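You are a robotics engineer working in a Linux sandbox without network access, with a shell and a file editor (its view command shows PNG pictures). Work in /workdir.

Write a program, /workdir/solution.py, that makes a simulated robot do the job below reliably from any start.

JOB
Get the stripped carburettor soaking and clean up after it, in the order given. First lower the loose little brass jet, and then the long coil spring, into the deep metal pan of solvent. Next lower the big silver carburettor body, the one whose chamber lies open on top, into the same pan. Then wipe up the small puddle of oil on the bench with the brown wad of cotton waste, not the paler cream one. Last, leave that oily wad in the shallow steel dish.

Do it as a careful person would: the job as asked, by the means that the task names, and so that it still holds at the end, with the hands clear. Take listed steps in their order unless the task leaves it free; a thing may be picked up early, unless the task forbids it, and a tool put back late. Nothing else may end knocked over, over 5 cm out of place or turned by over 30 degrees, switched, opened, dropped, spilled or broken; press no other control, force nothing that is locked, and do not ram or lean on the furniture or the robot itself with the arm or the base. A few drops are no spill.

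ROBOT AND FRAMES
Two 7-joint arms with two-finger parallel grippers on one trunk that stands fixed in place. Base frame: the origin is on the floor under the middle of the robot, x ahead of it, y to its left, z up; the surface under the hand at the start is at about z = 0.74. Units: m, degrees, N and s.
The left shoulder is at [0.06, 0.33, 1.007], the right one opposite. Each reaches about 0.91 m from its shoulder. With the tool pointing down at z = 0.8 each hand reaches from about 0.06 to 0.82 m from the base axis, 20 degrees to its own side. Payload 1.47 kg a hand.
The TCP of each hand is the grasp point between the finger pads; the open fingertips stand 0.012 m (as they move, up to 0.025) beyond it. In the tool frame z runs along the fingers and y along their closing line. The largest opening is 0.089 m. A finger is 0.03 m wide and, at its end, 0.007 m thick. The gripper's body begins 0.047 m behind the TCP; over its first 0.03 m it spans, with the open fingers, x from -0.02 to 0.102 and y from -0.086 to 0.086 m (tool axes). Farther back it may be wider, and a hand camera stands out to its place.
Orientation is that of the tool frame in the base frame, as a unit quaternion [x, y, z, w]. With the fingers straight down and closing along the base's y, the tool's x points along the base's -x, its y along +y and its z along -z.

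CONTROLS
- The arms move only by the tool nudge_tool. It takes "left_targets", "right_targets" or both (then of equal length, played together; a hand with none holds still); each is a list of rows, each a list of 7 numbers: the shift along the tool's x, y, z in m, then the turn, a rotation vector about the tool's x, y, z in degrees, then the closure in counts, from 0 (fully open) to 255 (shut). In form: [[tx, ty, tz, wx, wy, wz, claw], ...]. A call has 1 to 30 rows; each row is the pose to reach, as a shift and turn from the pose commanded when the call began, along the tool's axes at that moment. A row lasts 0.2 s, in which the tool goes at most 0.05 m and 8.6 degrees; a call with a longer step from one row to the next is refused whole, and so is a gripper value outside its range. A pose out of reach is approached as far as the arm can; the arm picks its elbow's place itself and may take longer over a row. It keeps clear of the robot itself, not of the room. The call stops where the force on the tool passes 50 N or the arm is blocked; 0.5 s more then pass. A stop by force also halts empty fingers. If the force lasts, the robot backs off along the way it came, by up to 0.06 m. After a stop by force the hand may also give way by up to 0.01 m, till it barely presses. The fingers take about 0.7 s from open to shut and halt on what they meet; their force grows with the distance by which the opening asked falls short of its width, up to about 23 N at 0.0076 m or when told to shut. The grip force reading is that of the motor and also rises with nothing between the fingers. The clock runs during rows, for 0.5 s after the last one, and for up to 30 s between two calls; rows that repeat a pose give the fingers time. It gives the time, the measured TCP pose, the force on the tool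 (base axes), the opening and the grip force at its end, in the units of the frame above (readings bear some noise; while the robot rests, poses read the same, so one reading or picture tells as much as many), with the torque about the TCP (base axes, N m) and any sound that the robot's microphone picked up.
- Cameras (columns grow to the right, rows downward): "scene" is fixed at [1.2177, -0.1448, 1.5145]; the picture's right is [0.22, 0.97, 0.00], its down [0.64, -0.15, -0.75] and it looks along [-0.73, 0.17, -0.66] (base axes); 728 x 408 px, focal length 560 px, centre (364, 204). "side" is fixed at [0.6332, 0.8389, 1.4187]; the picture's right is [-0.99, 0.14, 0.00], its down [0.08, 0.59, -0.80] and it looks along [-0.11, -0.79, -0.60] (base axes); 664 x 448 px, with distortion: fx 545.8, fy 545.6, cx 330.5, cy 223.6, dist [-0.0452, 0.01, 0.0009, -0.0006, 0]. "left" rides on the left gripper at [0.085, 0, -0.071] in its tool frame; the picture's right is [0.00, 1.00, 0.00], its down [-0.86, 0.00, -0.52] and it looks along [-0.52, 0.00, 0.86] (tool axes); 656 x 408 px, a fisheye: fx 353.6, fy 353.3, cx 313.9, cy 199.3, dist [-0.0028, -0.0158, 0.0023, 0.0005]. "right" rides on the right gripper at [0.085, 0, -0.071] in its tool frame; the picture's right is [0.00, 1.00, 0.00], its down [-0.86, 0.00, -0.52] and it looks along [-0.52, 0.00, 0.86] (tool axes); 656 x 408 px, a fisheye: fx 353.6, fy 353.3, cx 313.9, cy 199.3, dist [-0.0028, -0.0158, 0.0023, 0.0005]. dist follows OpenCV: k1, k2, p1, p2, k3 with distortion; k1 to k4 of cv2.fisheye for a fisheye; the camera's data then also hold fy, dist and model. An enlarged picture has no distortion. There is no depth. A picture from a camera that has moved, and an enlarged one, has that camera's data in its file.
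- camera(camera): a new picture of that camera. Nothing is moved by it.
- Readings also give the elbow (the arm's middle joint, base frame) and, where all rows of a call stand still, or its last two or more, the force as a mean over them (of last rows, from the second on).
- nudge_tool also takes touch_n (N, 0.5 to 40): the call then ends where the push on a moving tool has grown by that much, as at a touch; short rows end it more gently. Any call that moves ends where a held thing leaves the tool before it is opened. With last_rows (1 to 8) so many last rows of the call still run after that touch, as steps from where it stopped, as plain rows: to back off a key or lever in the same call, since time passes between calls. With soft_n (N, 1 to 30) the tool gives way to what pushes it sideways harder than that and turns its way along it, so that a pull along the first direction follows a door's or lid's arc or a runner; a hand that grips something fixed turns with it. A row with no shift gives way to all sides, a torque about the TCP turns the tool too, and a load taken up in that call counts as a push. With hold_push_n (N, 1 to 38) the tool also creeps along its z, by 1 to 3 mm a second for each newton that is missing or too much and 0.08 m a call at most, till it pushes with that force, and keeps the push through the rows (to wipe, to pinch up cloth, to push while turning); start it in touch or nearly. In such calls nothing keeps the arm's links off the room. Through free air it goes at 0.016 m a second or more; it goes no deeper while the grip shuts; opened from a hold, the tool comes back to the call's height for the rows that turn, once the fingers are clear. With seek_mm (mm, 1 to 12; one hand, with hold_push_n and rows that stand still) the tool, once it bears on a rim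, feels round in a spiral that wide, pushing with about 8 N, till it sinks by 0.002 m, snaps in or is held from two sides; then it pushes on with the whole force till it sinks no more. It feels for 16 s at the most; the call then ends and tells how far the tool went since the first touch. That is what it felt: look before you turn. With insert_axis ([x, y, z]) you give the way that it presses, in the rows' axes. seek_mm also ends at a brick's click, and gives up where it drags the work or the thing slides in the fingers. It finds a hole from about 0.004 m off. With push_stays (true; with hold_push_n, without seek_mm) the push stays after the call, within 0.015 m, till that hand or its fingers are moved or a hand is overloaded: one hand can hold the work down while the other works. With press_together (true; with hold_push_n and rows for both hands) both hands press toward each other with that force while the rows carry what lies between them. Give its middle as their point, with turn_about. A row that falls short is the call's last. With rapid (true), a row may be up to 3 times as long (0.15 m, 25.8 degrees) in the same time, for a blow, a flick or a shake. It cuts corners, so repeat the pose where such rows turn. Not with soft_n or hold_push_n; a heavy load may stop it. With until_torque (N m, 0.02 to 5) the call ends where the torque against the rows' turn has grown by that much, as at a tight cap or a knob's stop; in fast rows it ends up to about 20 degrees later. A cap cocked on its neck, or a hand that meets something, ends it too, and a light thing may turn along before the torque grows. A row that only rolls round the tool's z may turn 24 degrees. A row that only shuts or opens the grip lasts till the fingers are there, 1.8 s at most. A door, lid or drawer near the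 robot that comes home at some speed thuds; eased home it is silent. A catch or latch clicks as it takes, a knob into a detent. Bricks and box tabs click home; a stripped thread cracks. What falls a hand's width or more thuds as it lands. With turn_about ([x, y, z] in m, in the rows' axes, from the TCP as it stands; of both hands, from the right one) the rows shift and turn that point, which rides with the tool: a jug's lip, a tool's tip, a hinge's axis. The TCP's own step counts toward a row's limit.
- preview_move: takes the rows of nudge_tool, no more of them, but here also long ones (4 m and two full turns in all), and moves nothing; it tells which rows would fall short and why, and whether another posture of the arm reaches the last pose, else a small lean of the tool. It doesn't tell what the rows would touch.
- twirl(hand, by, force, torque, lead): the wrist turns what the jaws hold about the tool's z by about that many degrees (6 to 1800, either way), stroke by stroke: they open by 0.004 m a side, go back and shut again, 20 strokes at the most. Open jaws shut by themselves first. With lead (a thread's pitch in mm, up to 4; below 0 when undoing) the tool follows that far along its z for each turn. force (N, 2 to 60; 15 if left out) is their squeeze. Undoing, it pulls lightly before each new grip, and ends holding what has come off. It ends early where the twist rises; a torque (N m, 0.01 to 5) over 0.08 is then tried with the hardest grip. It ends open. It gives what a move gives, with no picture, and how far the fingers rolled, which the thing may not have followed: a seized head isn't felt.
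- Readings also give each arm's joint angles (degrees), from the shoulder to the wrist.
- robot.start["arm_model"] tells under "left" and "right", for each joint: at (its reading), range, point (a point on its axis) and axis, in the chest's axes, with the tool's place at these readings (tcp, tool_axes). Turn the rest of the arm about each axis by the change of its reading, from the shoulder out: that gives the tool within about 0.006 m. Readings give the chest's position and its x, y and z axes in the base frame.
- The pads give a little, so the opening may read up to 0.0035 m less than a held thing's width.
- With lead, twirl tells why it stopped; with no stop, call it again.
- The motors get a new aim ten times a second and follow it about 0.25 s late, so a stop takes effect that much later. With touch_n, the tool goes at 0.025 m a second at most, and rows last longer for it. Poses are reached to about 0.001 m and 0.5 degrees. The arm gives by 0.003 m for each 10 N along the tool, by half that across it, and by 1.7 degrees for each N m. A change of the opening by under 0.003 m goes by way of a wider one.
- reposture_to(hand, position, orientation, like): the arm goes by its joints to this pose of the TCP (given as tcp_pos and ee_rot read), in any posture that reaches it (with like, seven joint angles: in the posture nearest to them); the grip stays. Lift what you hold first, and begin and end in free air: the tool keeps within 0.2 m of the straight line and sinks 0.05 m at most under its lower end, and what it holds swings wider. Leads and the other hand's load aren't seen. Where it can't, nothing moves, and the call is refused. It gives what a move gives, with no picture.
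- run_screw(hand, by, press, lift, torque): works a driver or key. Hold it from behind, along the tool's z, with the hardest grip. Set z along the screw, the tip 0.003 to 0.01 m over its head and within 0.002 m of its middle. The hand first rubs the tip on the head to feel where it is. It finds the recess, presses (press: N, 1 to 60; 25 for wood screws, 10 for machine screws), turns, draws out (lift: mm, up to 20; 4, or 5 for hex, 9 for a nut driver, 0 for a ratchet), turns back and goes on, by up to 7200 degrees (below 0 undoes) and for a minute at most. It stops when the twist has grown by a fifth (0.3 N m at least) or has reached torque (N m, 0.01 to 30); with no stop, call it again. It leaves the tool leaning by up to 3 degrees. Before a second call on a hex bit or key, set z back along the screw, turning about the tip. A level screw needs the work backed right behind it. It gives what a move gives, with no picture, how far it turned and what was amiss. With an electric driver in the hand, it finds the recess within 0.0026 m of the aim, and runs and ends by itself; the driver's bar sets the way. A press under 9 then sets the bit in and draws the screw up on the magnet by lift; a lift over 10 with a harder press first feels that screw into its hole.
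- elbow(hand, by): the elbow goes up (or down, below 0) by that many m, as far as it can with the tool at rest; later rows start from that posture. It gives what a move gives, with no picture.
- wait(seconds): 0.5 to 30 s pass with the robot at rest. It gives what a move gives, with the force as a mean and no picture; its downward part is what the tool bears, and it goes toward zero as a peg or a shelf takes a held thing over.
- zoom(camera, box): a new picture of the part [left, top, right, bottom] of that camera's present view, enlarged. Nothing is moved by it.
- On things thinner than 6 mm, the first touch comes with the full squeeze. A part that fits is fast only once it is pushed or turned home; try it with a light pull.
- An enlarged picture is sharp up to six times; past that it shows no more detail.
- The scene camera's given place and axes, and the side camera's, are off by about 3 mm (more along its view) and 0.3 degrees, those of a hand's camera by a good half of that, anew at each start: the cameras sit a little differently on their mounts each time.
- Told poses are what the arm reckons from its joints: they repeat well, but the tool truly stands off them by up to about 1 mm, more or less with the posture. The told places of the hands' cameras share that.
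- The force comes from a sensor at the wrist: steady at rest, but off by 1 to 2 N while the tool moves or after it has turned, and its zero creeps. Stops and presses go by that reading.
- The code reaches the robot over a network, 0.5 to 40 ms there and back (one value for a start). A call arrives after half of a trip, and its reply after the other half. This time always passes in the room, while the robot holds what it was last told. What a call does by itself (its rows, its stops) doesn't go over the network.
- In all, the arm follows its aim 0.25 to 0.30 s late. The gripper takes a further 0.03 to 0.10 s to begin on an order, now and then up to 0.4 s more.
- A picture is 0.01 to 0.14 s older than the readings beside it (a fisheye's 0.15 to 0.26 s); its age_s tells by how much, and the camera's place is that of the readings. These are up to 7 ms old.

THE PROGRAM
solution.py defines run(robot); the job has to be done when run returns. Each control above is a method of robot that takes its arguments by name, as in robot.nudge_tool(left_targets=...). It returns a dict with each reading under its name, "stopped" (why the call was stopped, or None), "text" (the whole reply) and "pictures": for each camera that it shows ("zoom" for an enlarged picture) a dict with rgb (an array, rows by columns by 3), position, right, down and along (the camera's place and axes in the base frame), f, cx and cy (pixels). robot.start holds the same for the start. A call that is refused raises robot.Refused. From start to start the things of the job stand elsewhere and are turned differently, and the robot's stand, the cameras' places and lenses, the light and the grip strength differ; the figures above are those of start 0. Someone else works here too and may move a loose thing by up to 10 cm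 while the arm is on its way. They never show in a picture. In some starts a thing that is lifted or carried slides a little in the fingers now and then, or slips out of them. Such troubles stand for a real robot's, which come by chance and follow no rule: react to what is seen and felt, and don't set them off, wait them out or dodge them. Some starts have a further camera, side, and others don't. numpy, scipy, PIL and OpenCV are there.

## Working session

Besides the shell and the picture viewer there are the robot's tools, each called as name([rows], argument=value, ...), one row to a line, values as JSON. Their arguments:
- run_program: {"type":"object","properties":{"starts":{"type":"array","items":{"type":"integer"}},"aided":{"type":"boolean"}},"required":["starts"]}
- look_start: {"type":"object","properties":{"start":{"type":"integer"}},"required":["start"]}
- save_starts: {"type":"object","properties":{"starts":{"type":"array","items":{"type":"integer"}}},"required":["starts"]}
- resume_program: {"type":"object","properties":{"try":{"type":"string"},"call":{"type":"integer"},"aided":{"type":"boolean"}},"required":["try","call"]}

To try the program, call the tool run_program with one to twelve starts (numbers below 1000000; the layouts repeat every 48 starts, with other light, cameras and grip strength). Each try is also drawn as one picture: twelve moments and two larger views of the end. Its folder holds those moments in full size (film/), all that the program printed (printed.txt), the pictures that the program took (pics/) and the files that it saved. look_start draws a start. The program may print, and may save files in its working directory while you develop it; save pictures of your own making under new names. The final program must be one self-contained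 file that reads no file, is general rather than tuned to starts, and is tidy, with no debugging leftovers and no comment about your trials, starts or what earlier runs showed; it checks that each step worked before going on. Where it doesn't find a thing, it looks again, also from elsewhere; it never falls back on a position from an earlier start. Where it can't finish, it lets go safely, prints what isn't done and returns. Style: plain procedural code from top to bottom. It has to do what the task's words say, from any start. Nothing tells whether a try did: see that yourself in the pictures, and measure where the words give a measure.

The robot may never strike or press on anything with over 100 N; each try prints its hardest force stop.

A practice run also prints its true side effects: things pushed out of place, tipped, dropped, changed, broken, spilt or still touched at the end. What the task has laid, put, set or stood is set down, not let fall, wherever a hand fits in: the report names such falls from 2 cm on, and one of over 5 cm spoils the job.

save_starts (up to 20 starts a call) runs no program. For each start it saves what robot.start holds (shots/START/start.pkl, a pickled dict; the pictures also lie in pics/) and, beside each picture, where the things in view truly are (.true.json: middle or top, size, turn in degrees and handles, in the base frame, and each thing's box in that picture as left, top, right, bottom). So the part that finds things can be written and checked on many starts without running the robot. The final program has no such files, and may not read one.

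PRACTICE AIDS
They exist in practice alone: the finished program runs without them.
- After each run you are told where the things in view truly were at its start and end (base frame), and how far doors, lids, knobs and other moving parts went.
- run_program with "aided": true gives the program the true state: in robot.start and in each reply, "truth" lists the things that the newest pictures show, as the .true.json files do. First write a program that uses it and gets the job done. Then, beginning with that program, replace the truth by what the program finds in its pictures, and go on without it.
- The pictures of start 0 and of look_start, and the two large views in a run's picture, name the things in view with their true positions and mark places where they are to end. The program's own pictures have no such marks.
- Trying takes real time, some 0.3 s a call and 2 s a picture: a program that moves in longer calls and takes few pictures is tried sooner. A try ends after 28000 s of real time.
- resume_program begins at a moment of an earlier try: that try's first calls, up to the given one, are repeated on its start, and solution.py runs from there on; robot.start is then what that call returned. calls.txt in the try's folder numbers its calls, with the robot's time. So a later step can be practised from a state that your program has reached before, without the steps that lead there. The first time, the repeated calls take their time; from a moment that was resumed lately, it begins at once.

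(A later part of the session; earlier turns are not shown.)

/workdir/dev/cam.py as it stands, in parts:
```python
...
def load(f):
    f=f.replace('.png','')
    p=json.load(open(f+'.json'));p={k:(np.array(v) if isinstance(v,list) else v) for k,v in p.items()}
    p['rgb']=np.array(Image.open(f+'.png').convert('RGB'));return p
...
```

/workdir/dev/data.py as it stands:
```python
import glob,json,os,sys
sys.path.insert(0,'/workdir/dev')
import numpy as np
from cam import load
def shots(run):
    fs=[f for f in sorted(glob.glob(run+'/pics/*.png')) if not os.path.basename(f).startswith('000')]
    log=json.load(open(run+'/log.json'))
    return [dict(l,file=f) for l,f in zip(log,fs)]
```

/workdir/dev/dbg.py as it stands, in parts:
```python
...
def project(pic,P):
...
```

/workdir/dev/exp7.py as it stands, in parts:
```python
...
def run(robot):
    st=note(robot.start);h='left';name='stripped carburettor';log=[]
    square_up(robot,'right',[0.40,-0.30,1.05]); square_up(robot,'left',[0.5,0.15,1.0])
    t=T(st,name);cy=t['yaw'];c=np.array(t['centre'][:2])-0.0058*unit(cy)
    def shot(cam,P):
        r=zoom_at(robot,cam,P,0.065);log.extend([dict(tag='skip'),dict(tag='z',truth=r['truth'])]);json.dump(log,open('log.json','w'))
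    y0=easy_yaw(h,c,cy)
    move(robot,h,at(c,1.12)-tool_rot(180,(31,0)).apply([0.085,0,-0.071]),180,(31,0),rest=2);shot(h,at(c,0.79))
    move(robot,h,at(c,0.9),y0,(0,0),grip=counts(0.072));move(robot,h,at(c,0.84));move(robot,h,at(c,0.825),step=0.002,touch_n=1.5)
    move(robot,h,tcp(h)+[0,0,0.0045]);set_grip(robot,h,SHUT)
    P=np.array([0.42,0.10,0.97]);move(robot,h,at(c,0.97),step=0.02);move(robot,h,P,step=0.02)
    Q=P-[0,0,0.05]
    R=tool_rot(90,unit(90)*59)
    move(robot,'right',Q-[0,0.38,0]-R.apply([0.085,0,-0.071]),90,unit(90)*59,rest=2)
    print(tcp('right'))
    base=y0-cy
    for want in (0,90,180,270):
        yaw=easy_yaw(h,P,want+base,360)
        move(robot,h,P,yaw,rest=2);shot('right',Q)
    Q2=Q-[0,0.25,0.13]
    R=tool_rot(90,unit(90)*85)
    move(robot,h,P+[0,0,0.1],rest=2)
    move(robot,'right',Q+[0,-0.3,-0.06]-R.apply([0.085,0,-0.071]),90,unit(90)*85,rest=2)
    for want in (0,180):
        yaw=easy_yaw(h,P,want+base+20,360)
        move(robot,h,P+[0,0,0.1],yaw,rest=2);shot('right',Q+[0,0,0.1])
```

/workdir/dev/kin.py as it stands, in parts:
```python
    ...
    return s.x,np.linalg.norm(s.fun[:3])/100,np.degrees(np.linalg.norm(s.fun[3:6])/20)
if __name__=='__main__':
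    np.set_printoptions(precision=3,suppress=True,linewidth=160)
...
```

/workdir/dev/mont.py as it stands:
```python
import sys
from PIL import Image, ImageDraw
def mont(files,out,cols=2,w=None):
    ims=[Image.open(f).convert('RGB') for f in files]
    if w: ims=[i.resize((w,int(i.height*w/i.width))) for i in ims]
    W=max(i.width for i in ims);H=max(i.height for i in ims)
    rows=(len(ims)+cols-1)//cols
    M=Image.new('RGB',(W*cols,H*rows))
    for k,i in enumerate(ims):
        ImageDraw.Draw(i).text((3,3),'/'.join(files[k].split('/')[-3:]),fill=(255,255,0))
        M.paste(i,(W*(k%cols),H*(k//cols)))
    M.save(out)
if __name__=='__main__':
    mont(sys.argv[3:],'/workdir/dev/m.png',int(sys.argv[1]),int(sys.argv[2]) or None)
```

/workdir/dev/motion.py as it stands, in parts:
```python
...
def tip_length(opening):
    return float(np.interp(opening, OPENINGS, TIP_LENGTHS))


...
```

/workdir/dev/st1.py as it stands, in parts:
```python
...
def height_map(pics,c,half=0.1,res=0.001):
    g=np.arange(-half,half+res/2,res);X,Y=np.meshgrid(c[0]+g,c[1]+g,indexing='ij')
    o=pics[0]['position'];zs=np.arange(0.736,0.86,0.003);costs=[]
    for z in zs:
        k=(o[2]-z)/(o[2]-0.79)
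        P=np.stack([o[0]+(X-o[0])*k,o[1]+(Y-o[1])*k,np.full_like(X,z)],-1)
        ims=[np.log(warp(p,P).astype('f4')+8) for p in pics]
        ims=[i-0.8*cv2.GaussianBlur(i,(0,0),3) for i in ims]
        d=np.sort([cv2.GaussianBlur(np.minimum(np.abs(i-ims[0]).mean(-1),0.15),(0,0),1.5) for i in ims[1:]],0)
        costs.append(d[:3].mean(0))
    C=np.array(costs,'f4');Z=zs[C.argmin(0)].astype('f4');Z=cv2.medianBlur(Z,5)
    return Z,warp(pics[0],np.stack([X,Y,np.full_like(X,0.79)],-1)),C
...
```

```bash
cd /workdir && python3 dev/mont.py 4 400 runs/020_start1/pics/*zoom.png; cat runs/020_start1/calls.txt | tr '\n' ';'
```

```text
1 3.5 s reposture_to;2 7.0 s reposture_to;3 9.1 s nudge_tool;4 9.1 s camera;5 9.2 s zoom;6 11.5 s nudge_tool;7 12.5 s nudge_tool;8 14.4 s nudge_tool;9 15.2 s nudge_tool;10 16.3 s nudge_tool;11 18.3 s nudge_tool;12 20.2 s nudge_tool;13 24.1 s nudge_tool;14 26.7 s nudge_tool;15 26.7 s camera;16 26.7 s zoom;17 30.3 s nudge_tool;18 30.3 s camera;19 30.4 s zoom;20 35.0 s nudge_tool;21 39.1 s nudge_tool;22 39.1 s camera;23 39.1 s zoom;24 42.5 s nudge_tool;25 42.5 s camera;26 42.6 s zoom;27 44.2 s nudge_tool;28 45.9 s nudge_tool;29 49.9 s nudge_tool;30 49.9 s camera;31 49.9 s zoom;32 52.1 s nudge_tool;33 52.2 s camera;34 52.2 s zoom;
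```

View /workdir/dev/m.png

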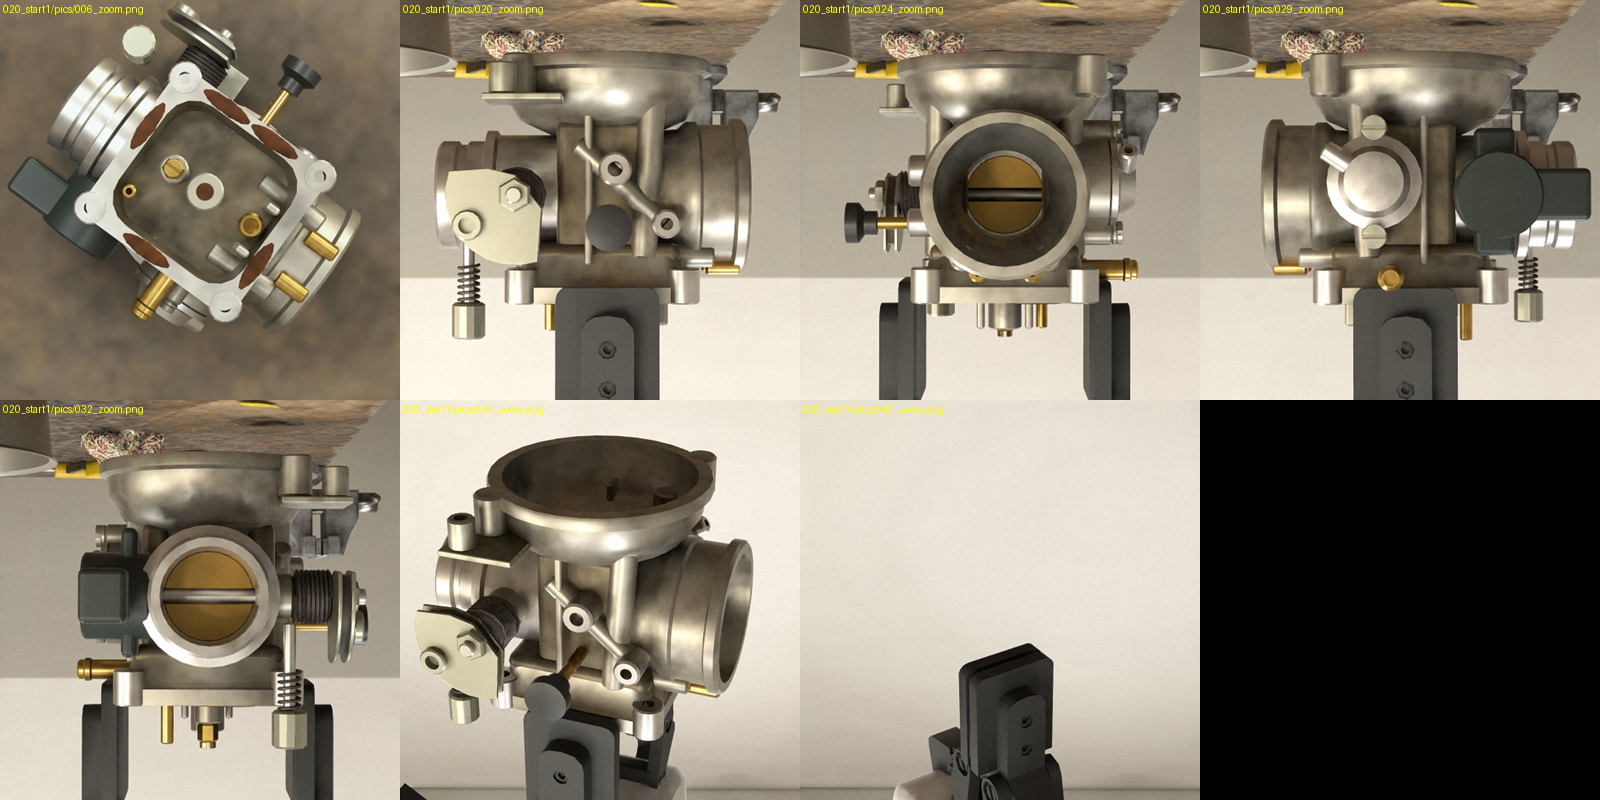

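```bash
cd /workdir && cat > dev/model_views.py <<'EOF'
import sys;sys.path.insert(0,'dev')
from data import *;from cam import *
import cv2
from scipy.spatial.transform import Rotation as Rot
L=[l for l in shots('runs/020_start1') if l['tag']=='z'][:5]
def frame(l):
    t=[t for t in l['truth'] if t['name']=='stripped carburettor'][0]
    R=Rot.from_euler('z',t['yaw'],degrees=True);return np.array(t['centre'])-R.apply([0.0058,0,0.0455]),R,t
if __name__=='__main__':
  out=[]
  for l in L:
    o,R,t=frame(l);pic=load(l['file']);cp=R.inv().apply(pic['position']-o);print(t['yaw'],t['tilt'],cp)
    k=np.argmax(abs(cp-[0,0,0.045]));a,b={0:(1,2),1:(0,2),2:(0,1)}[k]
    g=np.arange(-0.062,0.062,0.0002);A,B=np.meshgrid(g,-g);P=np.zeros(A.shape+(3,));P[...,a]=A;P[...,b]=B+(0.045 if b==2 else 0)
    P[...,k]=0.06 if k==2 else np.sign(cp[k])*0.02
    u,v=project(pic,o+R.apply(P.reshape(-1,3)).reshape(P.shape))
    im=cv2.remap(pic['rgb'],(u-.5).astype('f4'),(v-.5).astype('f4'),cv2.INTER_LINEAR);ov=im.copy()
    for m in range(-60,110,10):
        c=int((m/1000+0.062)/0.0002);r=int((0.062-(m/1000-(0.045 if b==2 else 0)))/0.0002)
        cv2.line(ov,(c,0),(c,999),(0,255,255),1);cv2.line(ov,(0,r),(999,r),(0,255,255),1)
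    im=cv2.addWeighted(im,.65,ov,.35,0)
    for m in range(-60,110,10):
        c=int((m/1000+0.062)/0.0002);r=int((0.062-(m/1000-(0.045 if b==2 else 0)))/0.0002)
        cv2.putText(im,str(m),(c-10,12),0,.4,(255,0,0),1);cv2.putText(im,str(m),(0,r+4),0,.4,(255,0,0),1)
    cv2.putText(im,'from '+'-+'[int(cp[k]>0)]+'xyz'[k],(520,610),0,.6,(255,0,0),2);out.append(im)
  out.append(out[0]*0)
  Image.fromarray(np.vstack([np.hstack(out[:3]),np.hstack(out[3:])])).save('dev/m.png')
EOF
python3 dev/model_views.py
```

```text
53.0 0 [-0.00058189  0.00082551  0.3804    ]
0.0 0 [ 3.000e-04 -3.818e-01  4.420e-02]
90.0 0 [-0.382   0.0015  0.0432]
-180.0 0 [0.0013 0.3808 0.0442]
-90.0 0 [0.3816 0.0005 0.0432]
```

View /workdir/dev/m.png

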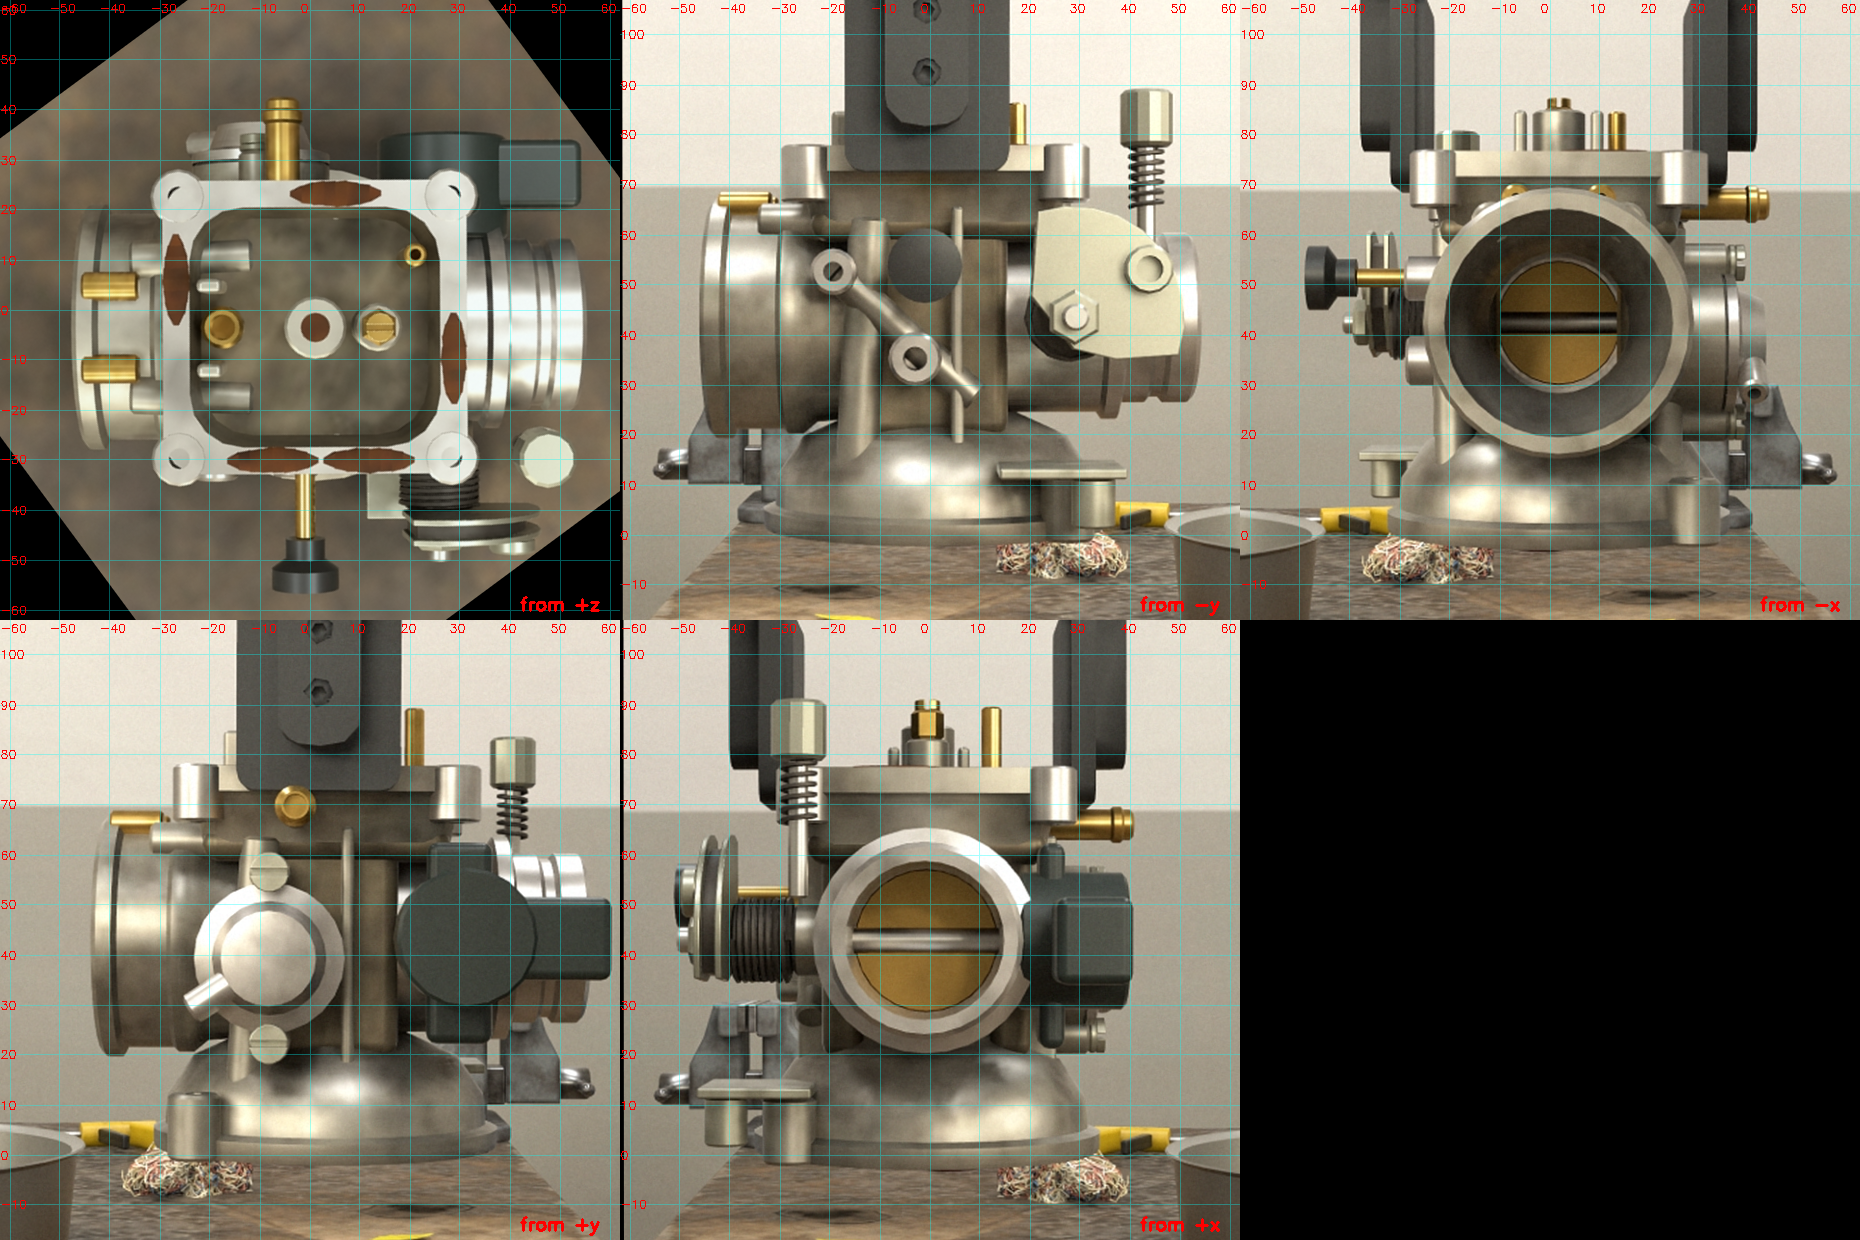

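```bash
cd /workdir && cat > dev/vis0.py <<'EOF'

def project(pic, points):
    """Pixel columns and rows of base-frame points; far outside the picture for points not in front."""
    d = np.asarray(points, "f4") - np.float32(pic["position"])
    x, y, z = (d @ np.float32(pic[axis]) for axis in ("right", "down", "along"))
    if pic.get("model") == "fisheye":
        r = np.maximum(np.hypot(x, y), 1e-9)
        t = np.arctan2(r, z)
        scale = t * np.polyval(np.float32([*pic["dist"][::-1], 1]), t * t) / r
    else:
        scale = 1 / np.maximum(z, 1e-6)
    scale = np.where(z > 0.01, scale, 1e3)
    return pic["cx"] - 0.5 + pic["f"] * x * scale, pic["cy"] - 0.5 + pic.get("fy", pic["f"]) * y * scale


def mask_fingers(pic, pos, rot, opening):
    half, tip = opening / 2, tip_length(opening)
    free = np.full(pic["rgb"].shape[:2], 255, np.uint8)
    free[:, :3] = free[:, -3:] = free[:3] = free[-12:] = 0
    for side in (1, -1):
        finger = [(y, z) for y in (half - 0.002, half + 0.015) for z in (tip + 0.002, tip - 0.045)]
        link = [(half - 0.002, tip - 0.04), (half + 0.018, tip - 0.04), (0.0, -0.047), (0.053 + 0.4 * opening, -0.035 - 0.35 * opening)]
        for part in (finger, link):
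            corners = pos + rot.apply([(x, side * y, z) for y, z in part for x in (-0.016, 0.016)])
            cv2.fillConvexPoly(free, cv2.convexHull(np.stack(project(pic, corners), -1).astype(np.int32)), 0)
    return dict(pic, rgba=np.dstack([pic["rgb"], free]))


def grid(half, res):
    steps = np.arange(-round(half / res), round(half / res) + 1, dtype="f4") * res
    return np.meshgrid(steps, steps, indexing="ij")


def sample(pic, points):
    """Brightness, redness and yellowness (log ratios) at base-frame points, and which of them are in view."""
    u, v = project(pic, points)
    rgba = cv2.remap(pic["rgba"], u.astype("f4"), v.astype("f4"), cv2.INTER_LINEAR)
    r, g, b = np.moveaxis(np.log(rgba[..., :3].astype("f4") + 8), -1, 0)
    return (r + g + b) / 3, r - g, (r + g) / 2 - b, rgba[..., 3] == 255


def top_view(pic, centre, half, z, res):
    x, y = grid(half, res)
    return sample(pic, np.stack([x + centre[0], y + centre[1], np.full_like(x, z)], -1))
EOF
cat > dev/env.py <<'EOF'
import sys,time;sys.path.insert(0,'/workdir/dev')
from data import *
from PIL import Image
for f in ('motion','carb','vis0'): exec(open(f'/workdir/dev/{f}.py').read())
MOUNT=Rot.from_matrix(np.array([[0,1,0],[-0.857,0,-0.515],[-0.515,0,0.857]]).T)
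def getpic(f,w=0.0888):
    p=load(f)
    R=Rot.from_matrix(np.array([p['right'],p['down'],p['along']]).T)*MOUNT.inv()
    return mask_fingers(p,p['position']-R.apply([0.085,0,-0.071]),R,w or 0.0888)
def show(ims,cols,f='dev/m.png',fx=1):
    out=[]
    for a in ims:
        if a.ndim==2: a=np.dstack([a]*3)
        out.append(np.clip(a,0,255).astype('u1'))
    H=max(a.shape[0] for a in out);W=max(a.shape[1] for a in out)
    M=np.zeros((H*((len(out)+cols-1)//cols),W*cols,3),'u1')
    for k,a in enumerate(out): M[k//cols*H:k//cols*H+a.shape[0],k%cols*W:k%cols*W+a.shape[1]]=a
    Image.fromarray(cv2.resize(M,None,fx=fx,fy=fx,interpolation=cv2.INTER_AREA if fx<1 else cv2.INTER_NEAREST)).save(f)
def rgbview(pic,c,half,z,res):
    x,y=grid(half,res);u,v=project(pic,np.stack([x+c[0],y+c[1],x*0+z],-1))
    a=cv2.remap(pic['rgba'],u.astype('f4'),v.astype('f4'),cv2.INTER_LINEAR);return a[...,:3]*(0.4+0.6*(a[...,3:]==255))
EOF
cat > dev/t.py <<'EOF'
exec(open('dev/env.py').read())
ims=[]
for s in (9,12):
    L=[l for l in shots(f'runs/013_start{s}') if l['tag']=='survey']
    for l in L:
        ims.append(rgbview(getpic(l['file']),(0.58,0.05),0.6,0.74,0.003)[::-1,::-1])
for s in (9,12):
    L=[l for l in shots(f'runs/013_start{s}') if l['tag'] in('carb hover','carb near','puddle','oily cotton waste','steel parts dish')]
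    for l in L:
        p=getpic(l['file'],l['w']);ims.append(cv2.resize(p['rgb']*(0.5+0.5*(p['rgba'][...,3:]>0))+40*(p['rgba'][...,3:]==0),(400,249)))
show(ims,5,fx=0.95)
EOF
python3 dev/t.py
```

```text
(no output)
```

View /workdir/dev/m.png

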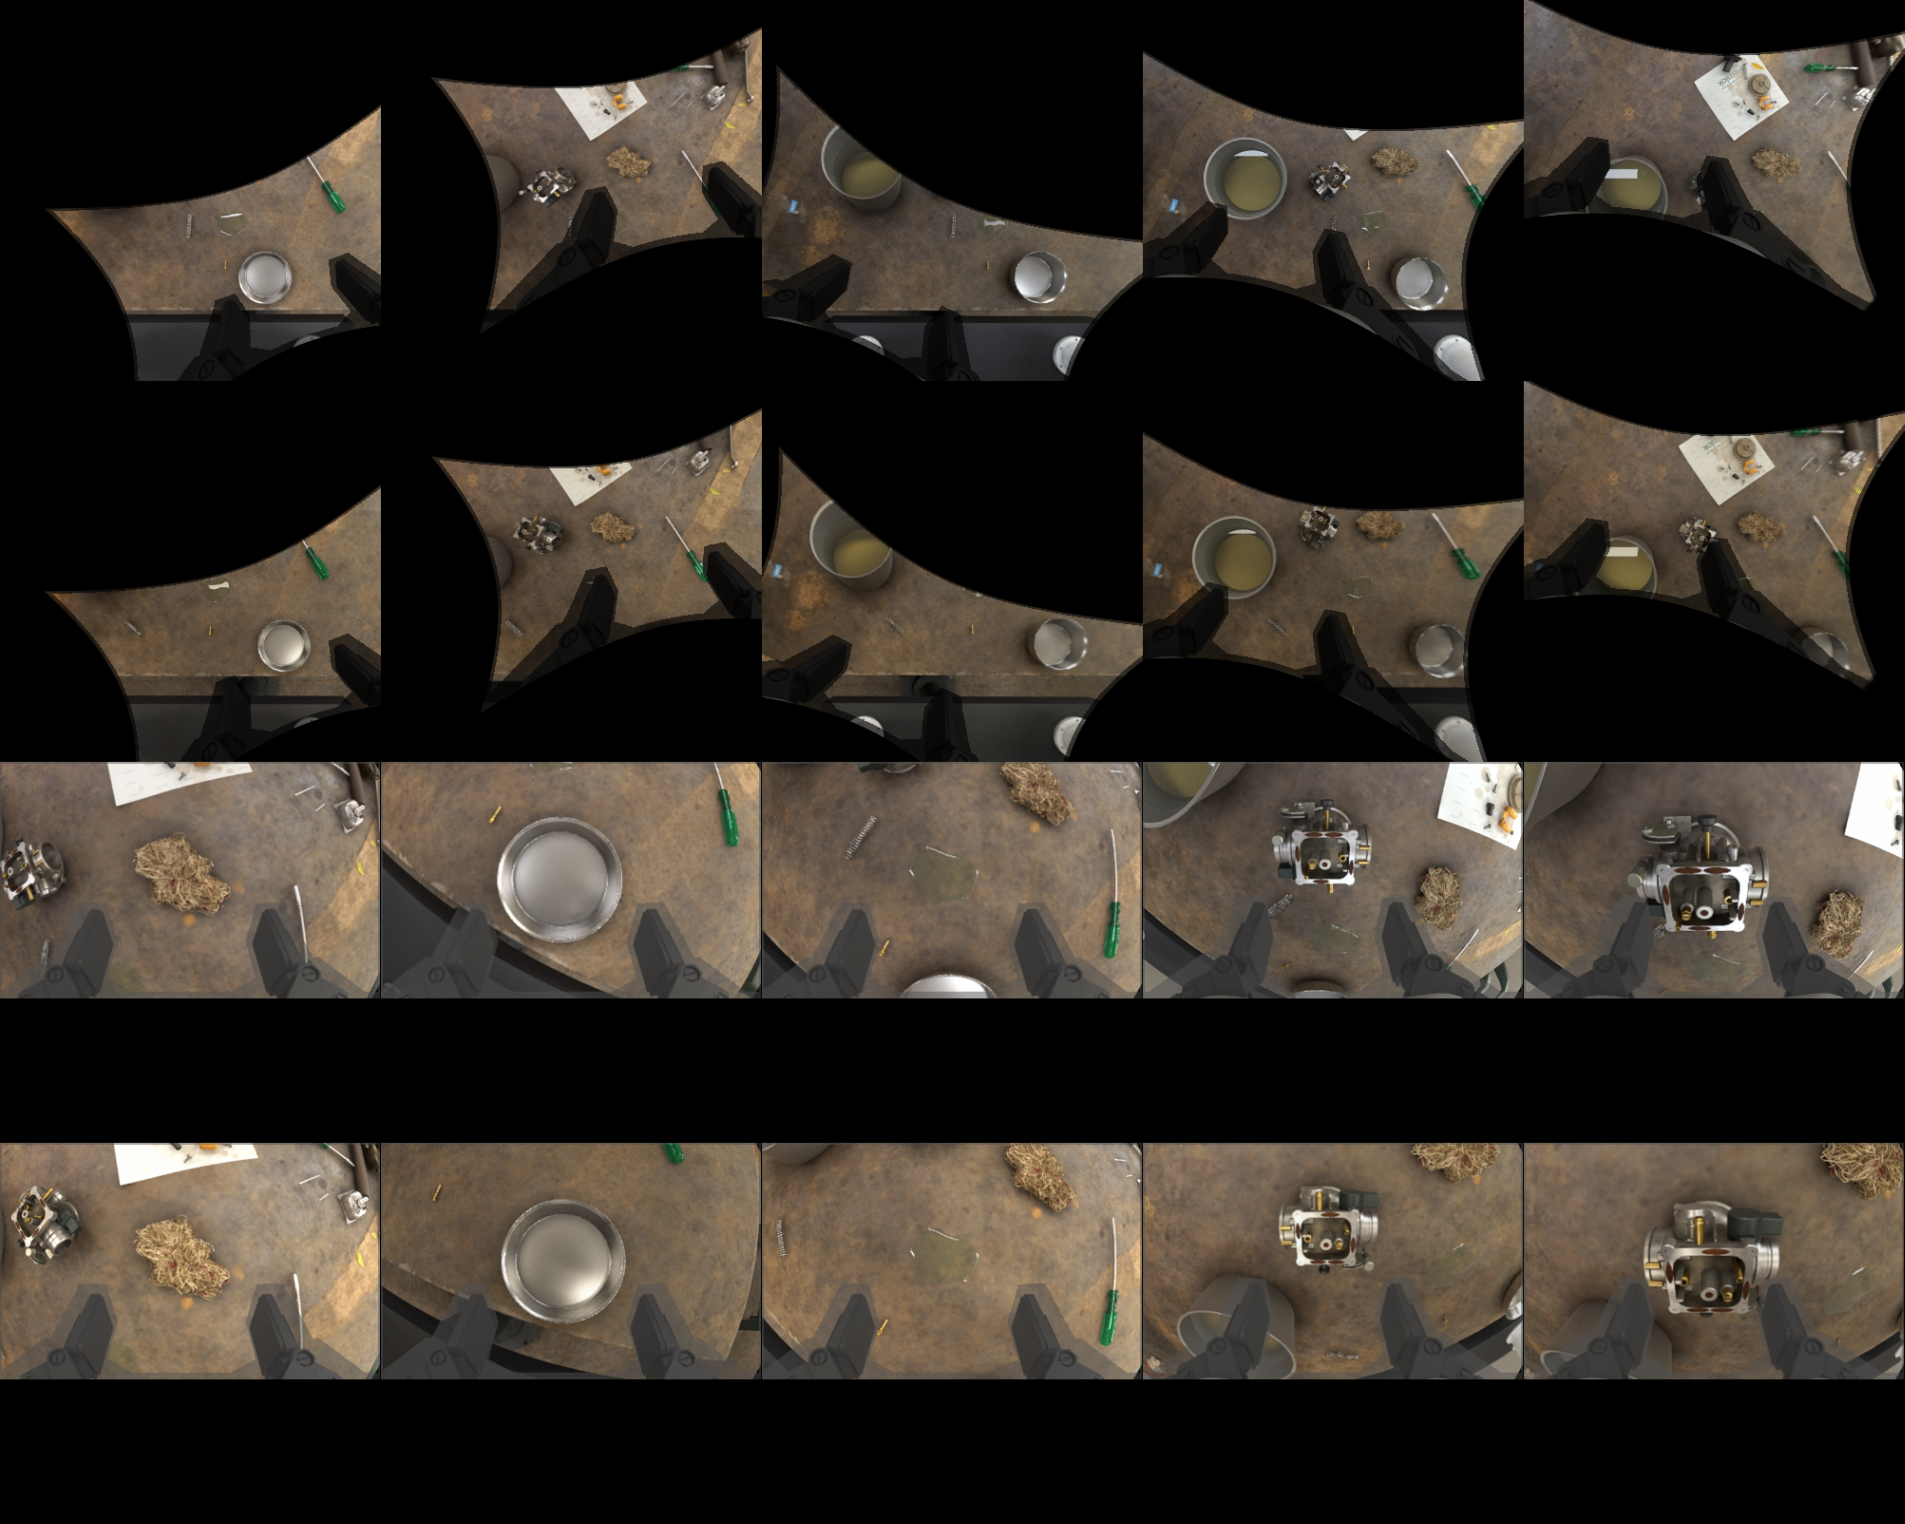

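```bash
cd /workdir && cat > dev/t.py <<'EOF'
exec(open('dev/env.py').read())
ims=[];A=[];B=[];C=[]
for s in (8,9,10,11,12,13):
    L=shots(f'runs/013_start{s}')
    l=[l for l in L if l['tag']=='puddle'][0];p=getpic(l['file']);c=p['position']
    lum,red,yel,ok=top_view(p,c,0.16,0.74,0.001)
    f=lambda a:cv2.GaussianBlur(a-np.median(a[ok]),(0,0),1.5)
    ims.append(rgbview(p,c,0.16,0.74,0.001)*1.3);A.append(128+f(red)*900);B.append(128+f(yel)*500);C.append(128+f(yel-1.6*red)*600)
    m=ok&(abs(f(red))<0.1)&(abs(f(lum))<0.3);print(s,np.median(red[ok]),np.median(yel[ok]),np.polyfit(f(red)[m],f(yel)[m],1))
show(ims+A+B+C,6)
EOF
python3 dev/t.py
```

```text
8 0.1374712 0.2620859 [0.96931631 0.00305691]
9 0.14131355 0.22440624 [1.10150158 0.00359881]
10 0.17407131 0.30117273 [1.06810978 0.00330171]
11 0.19459152 0.31749916 [1.01447393 0.00407555]
12 0.16251898 0.29903793 [1.06544158 0.00335011]
13 0.1469822 0.23737478 [0.99855749 0.00409969]
```

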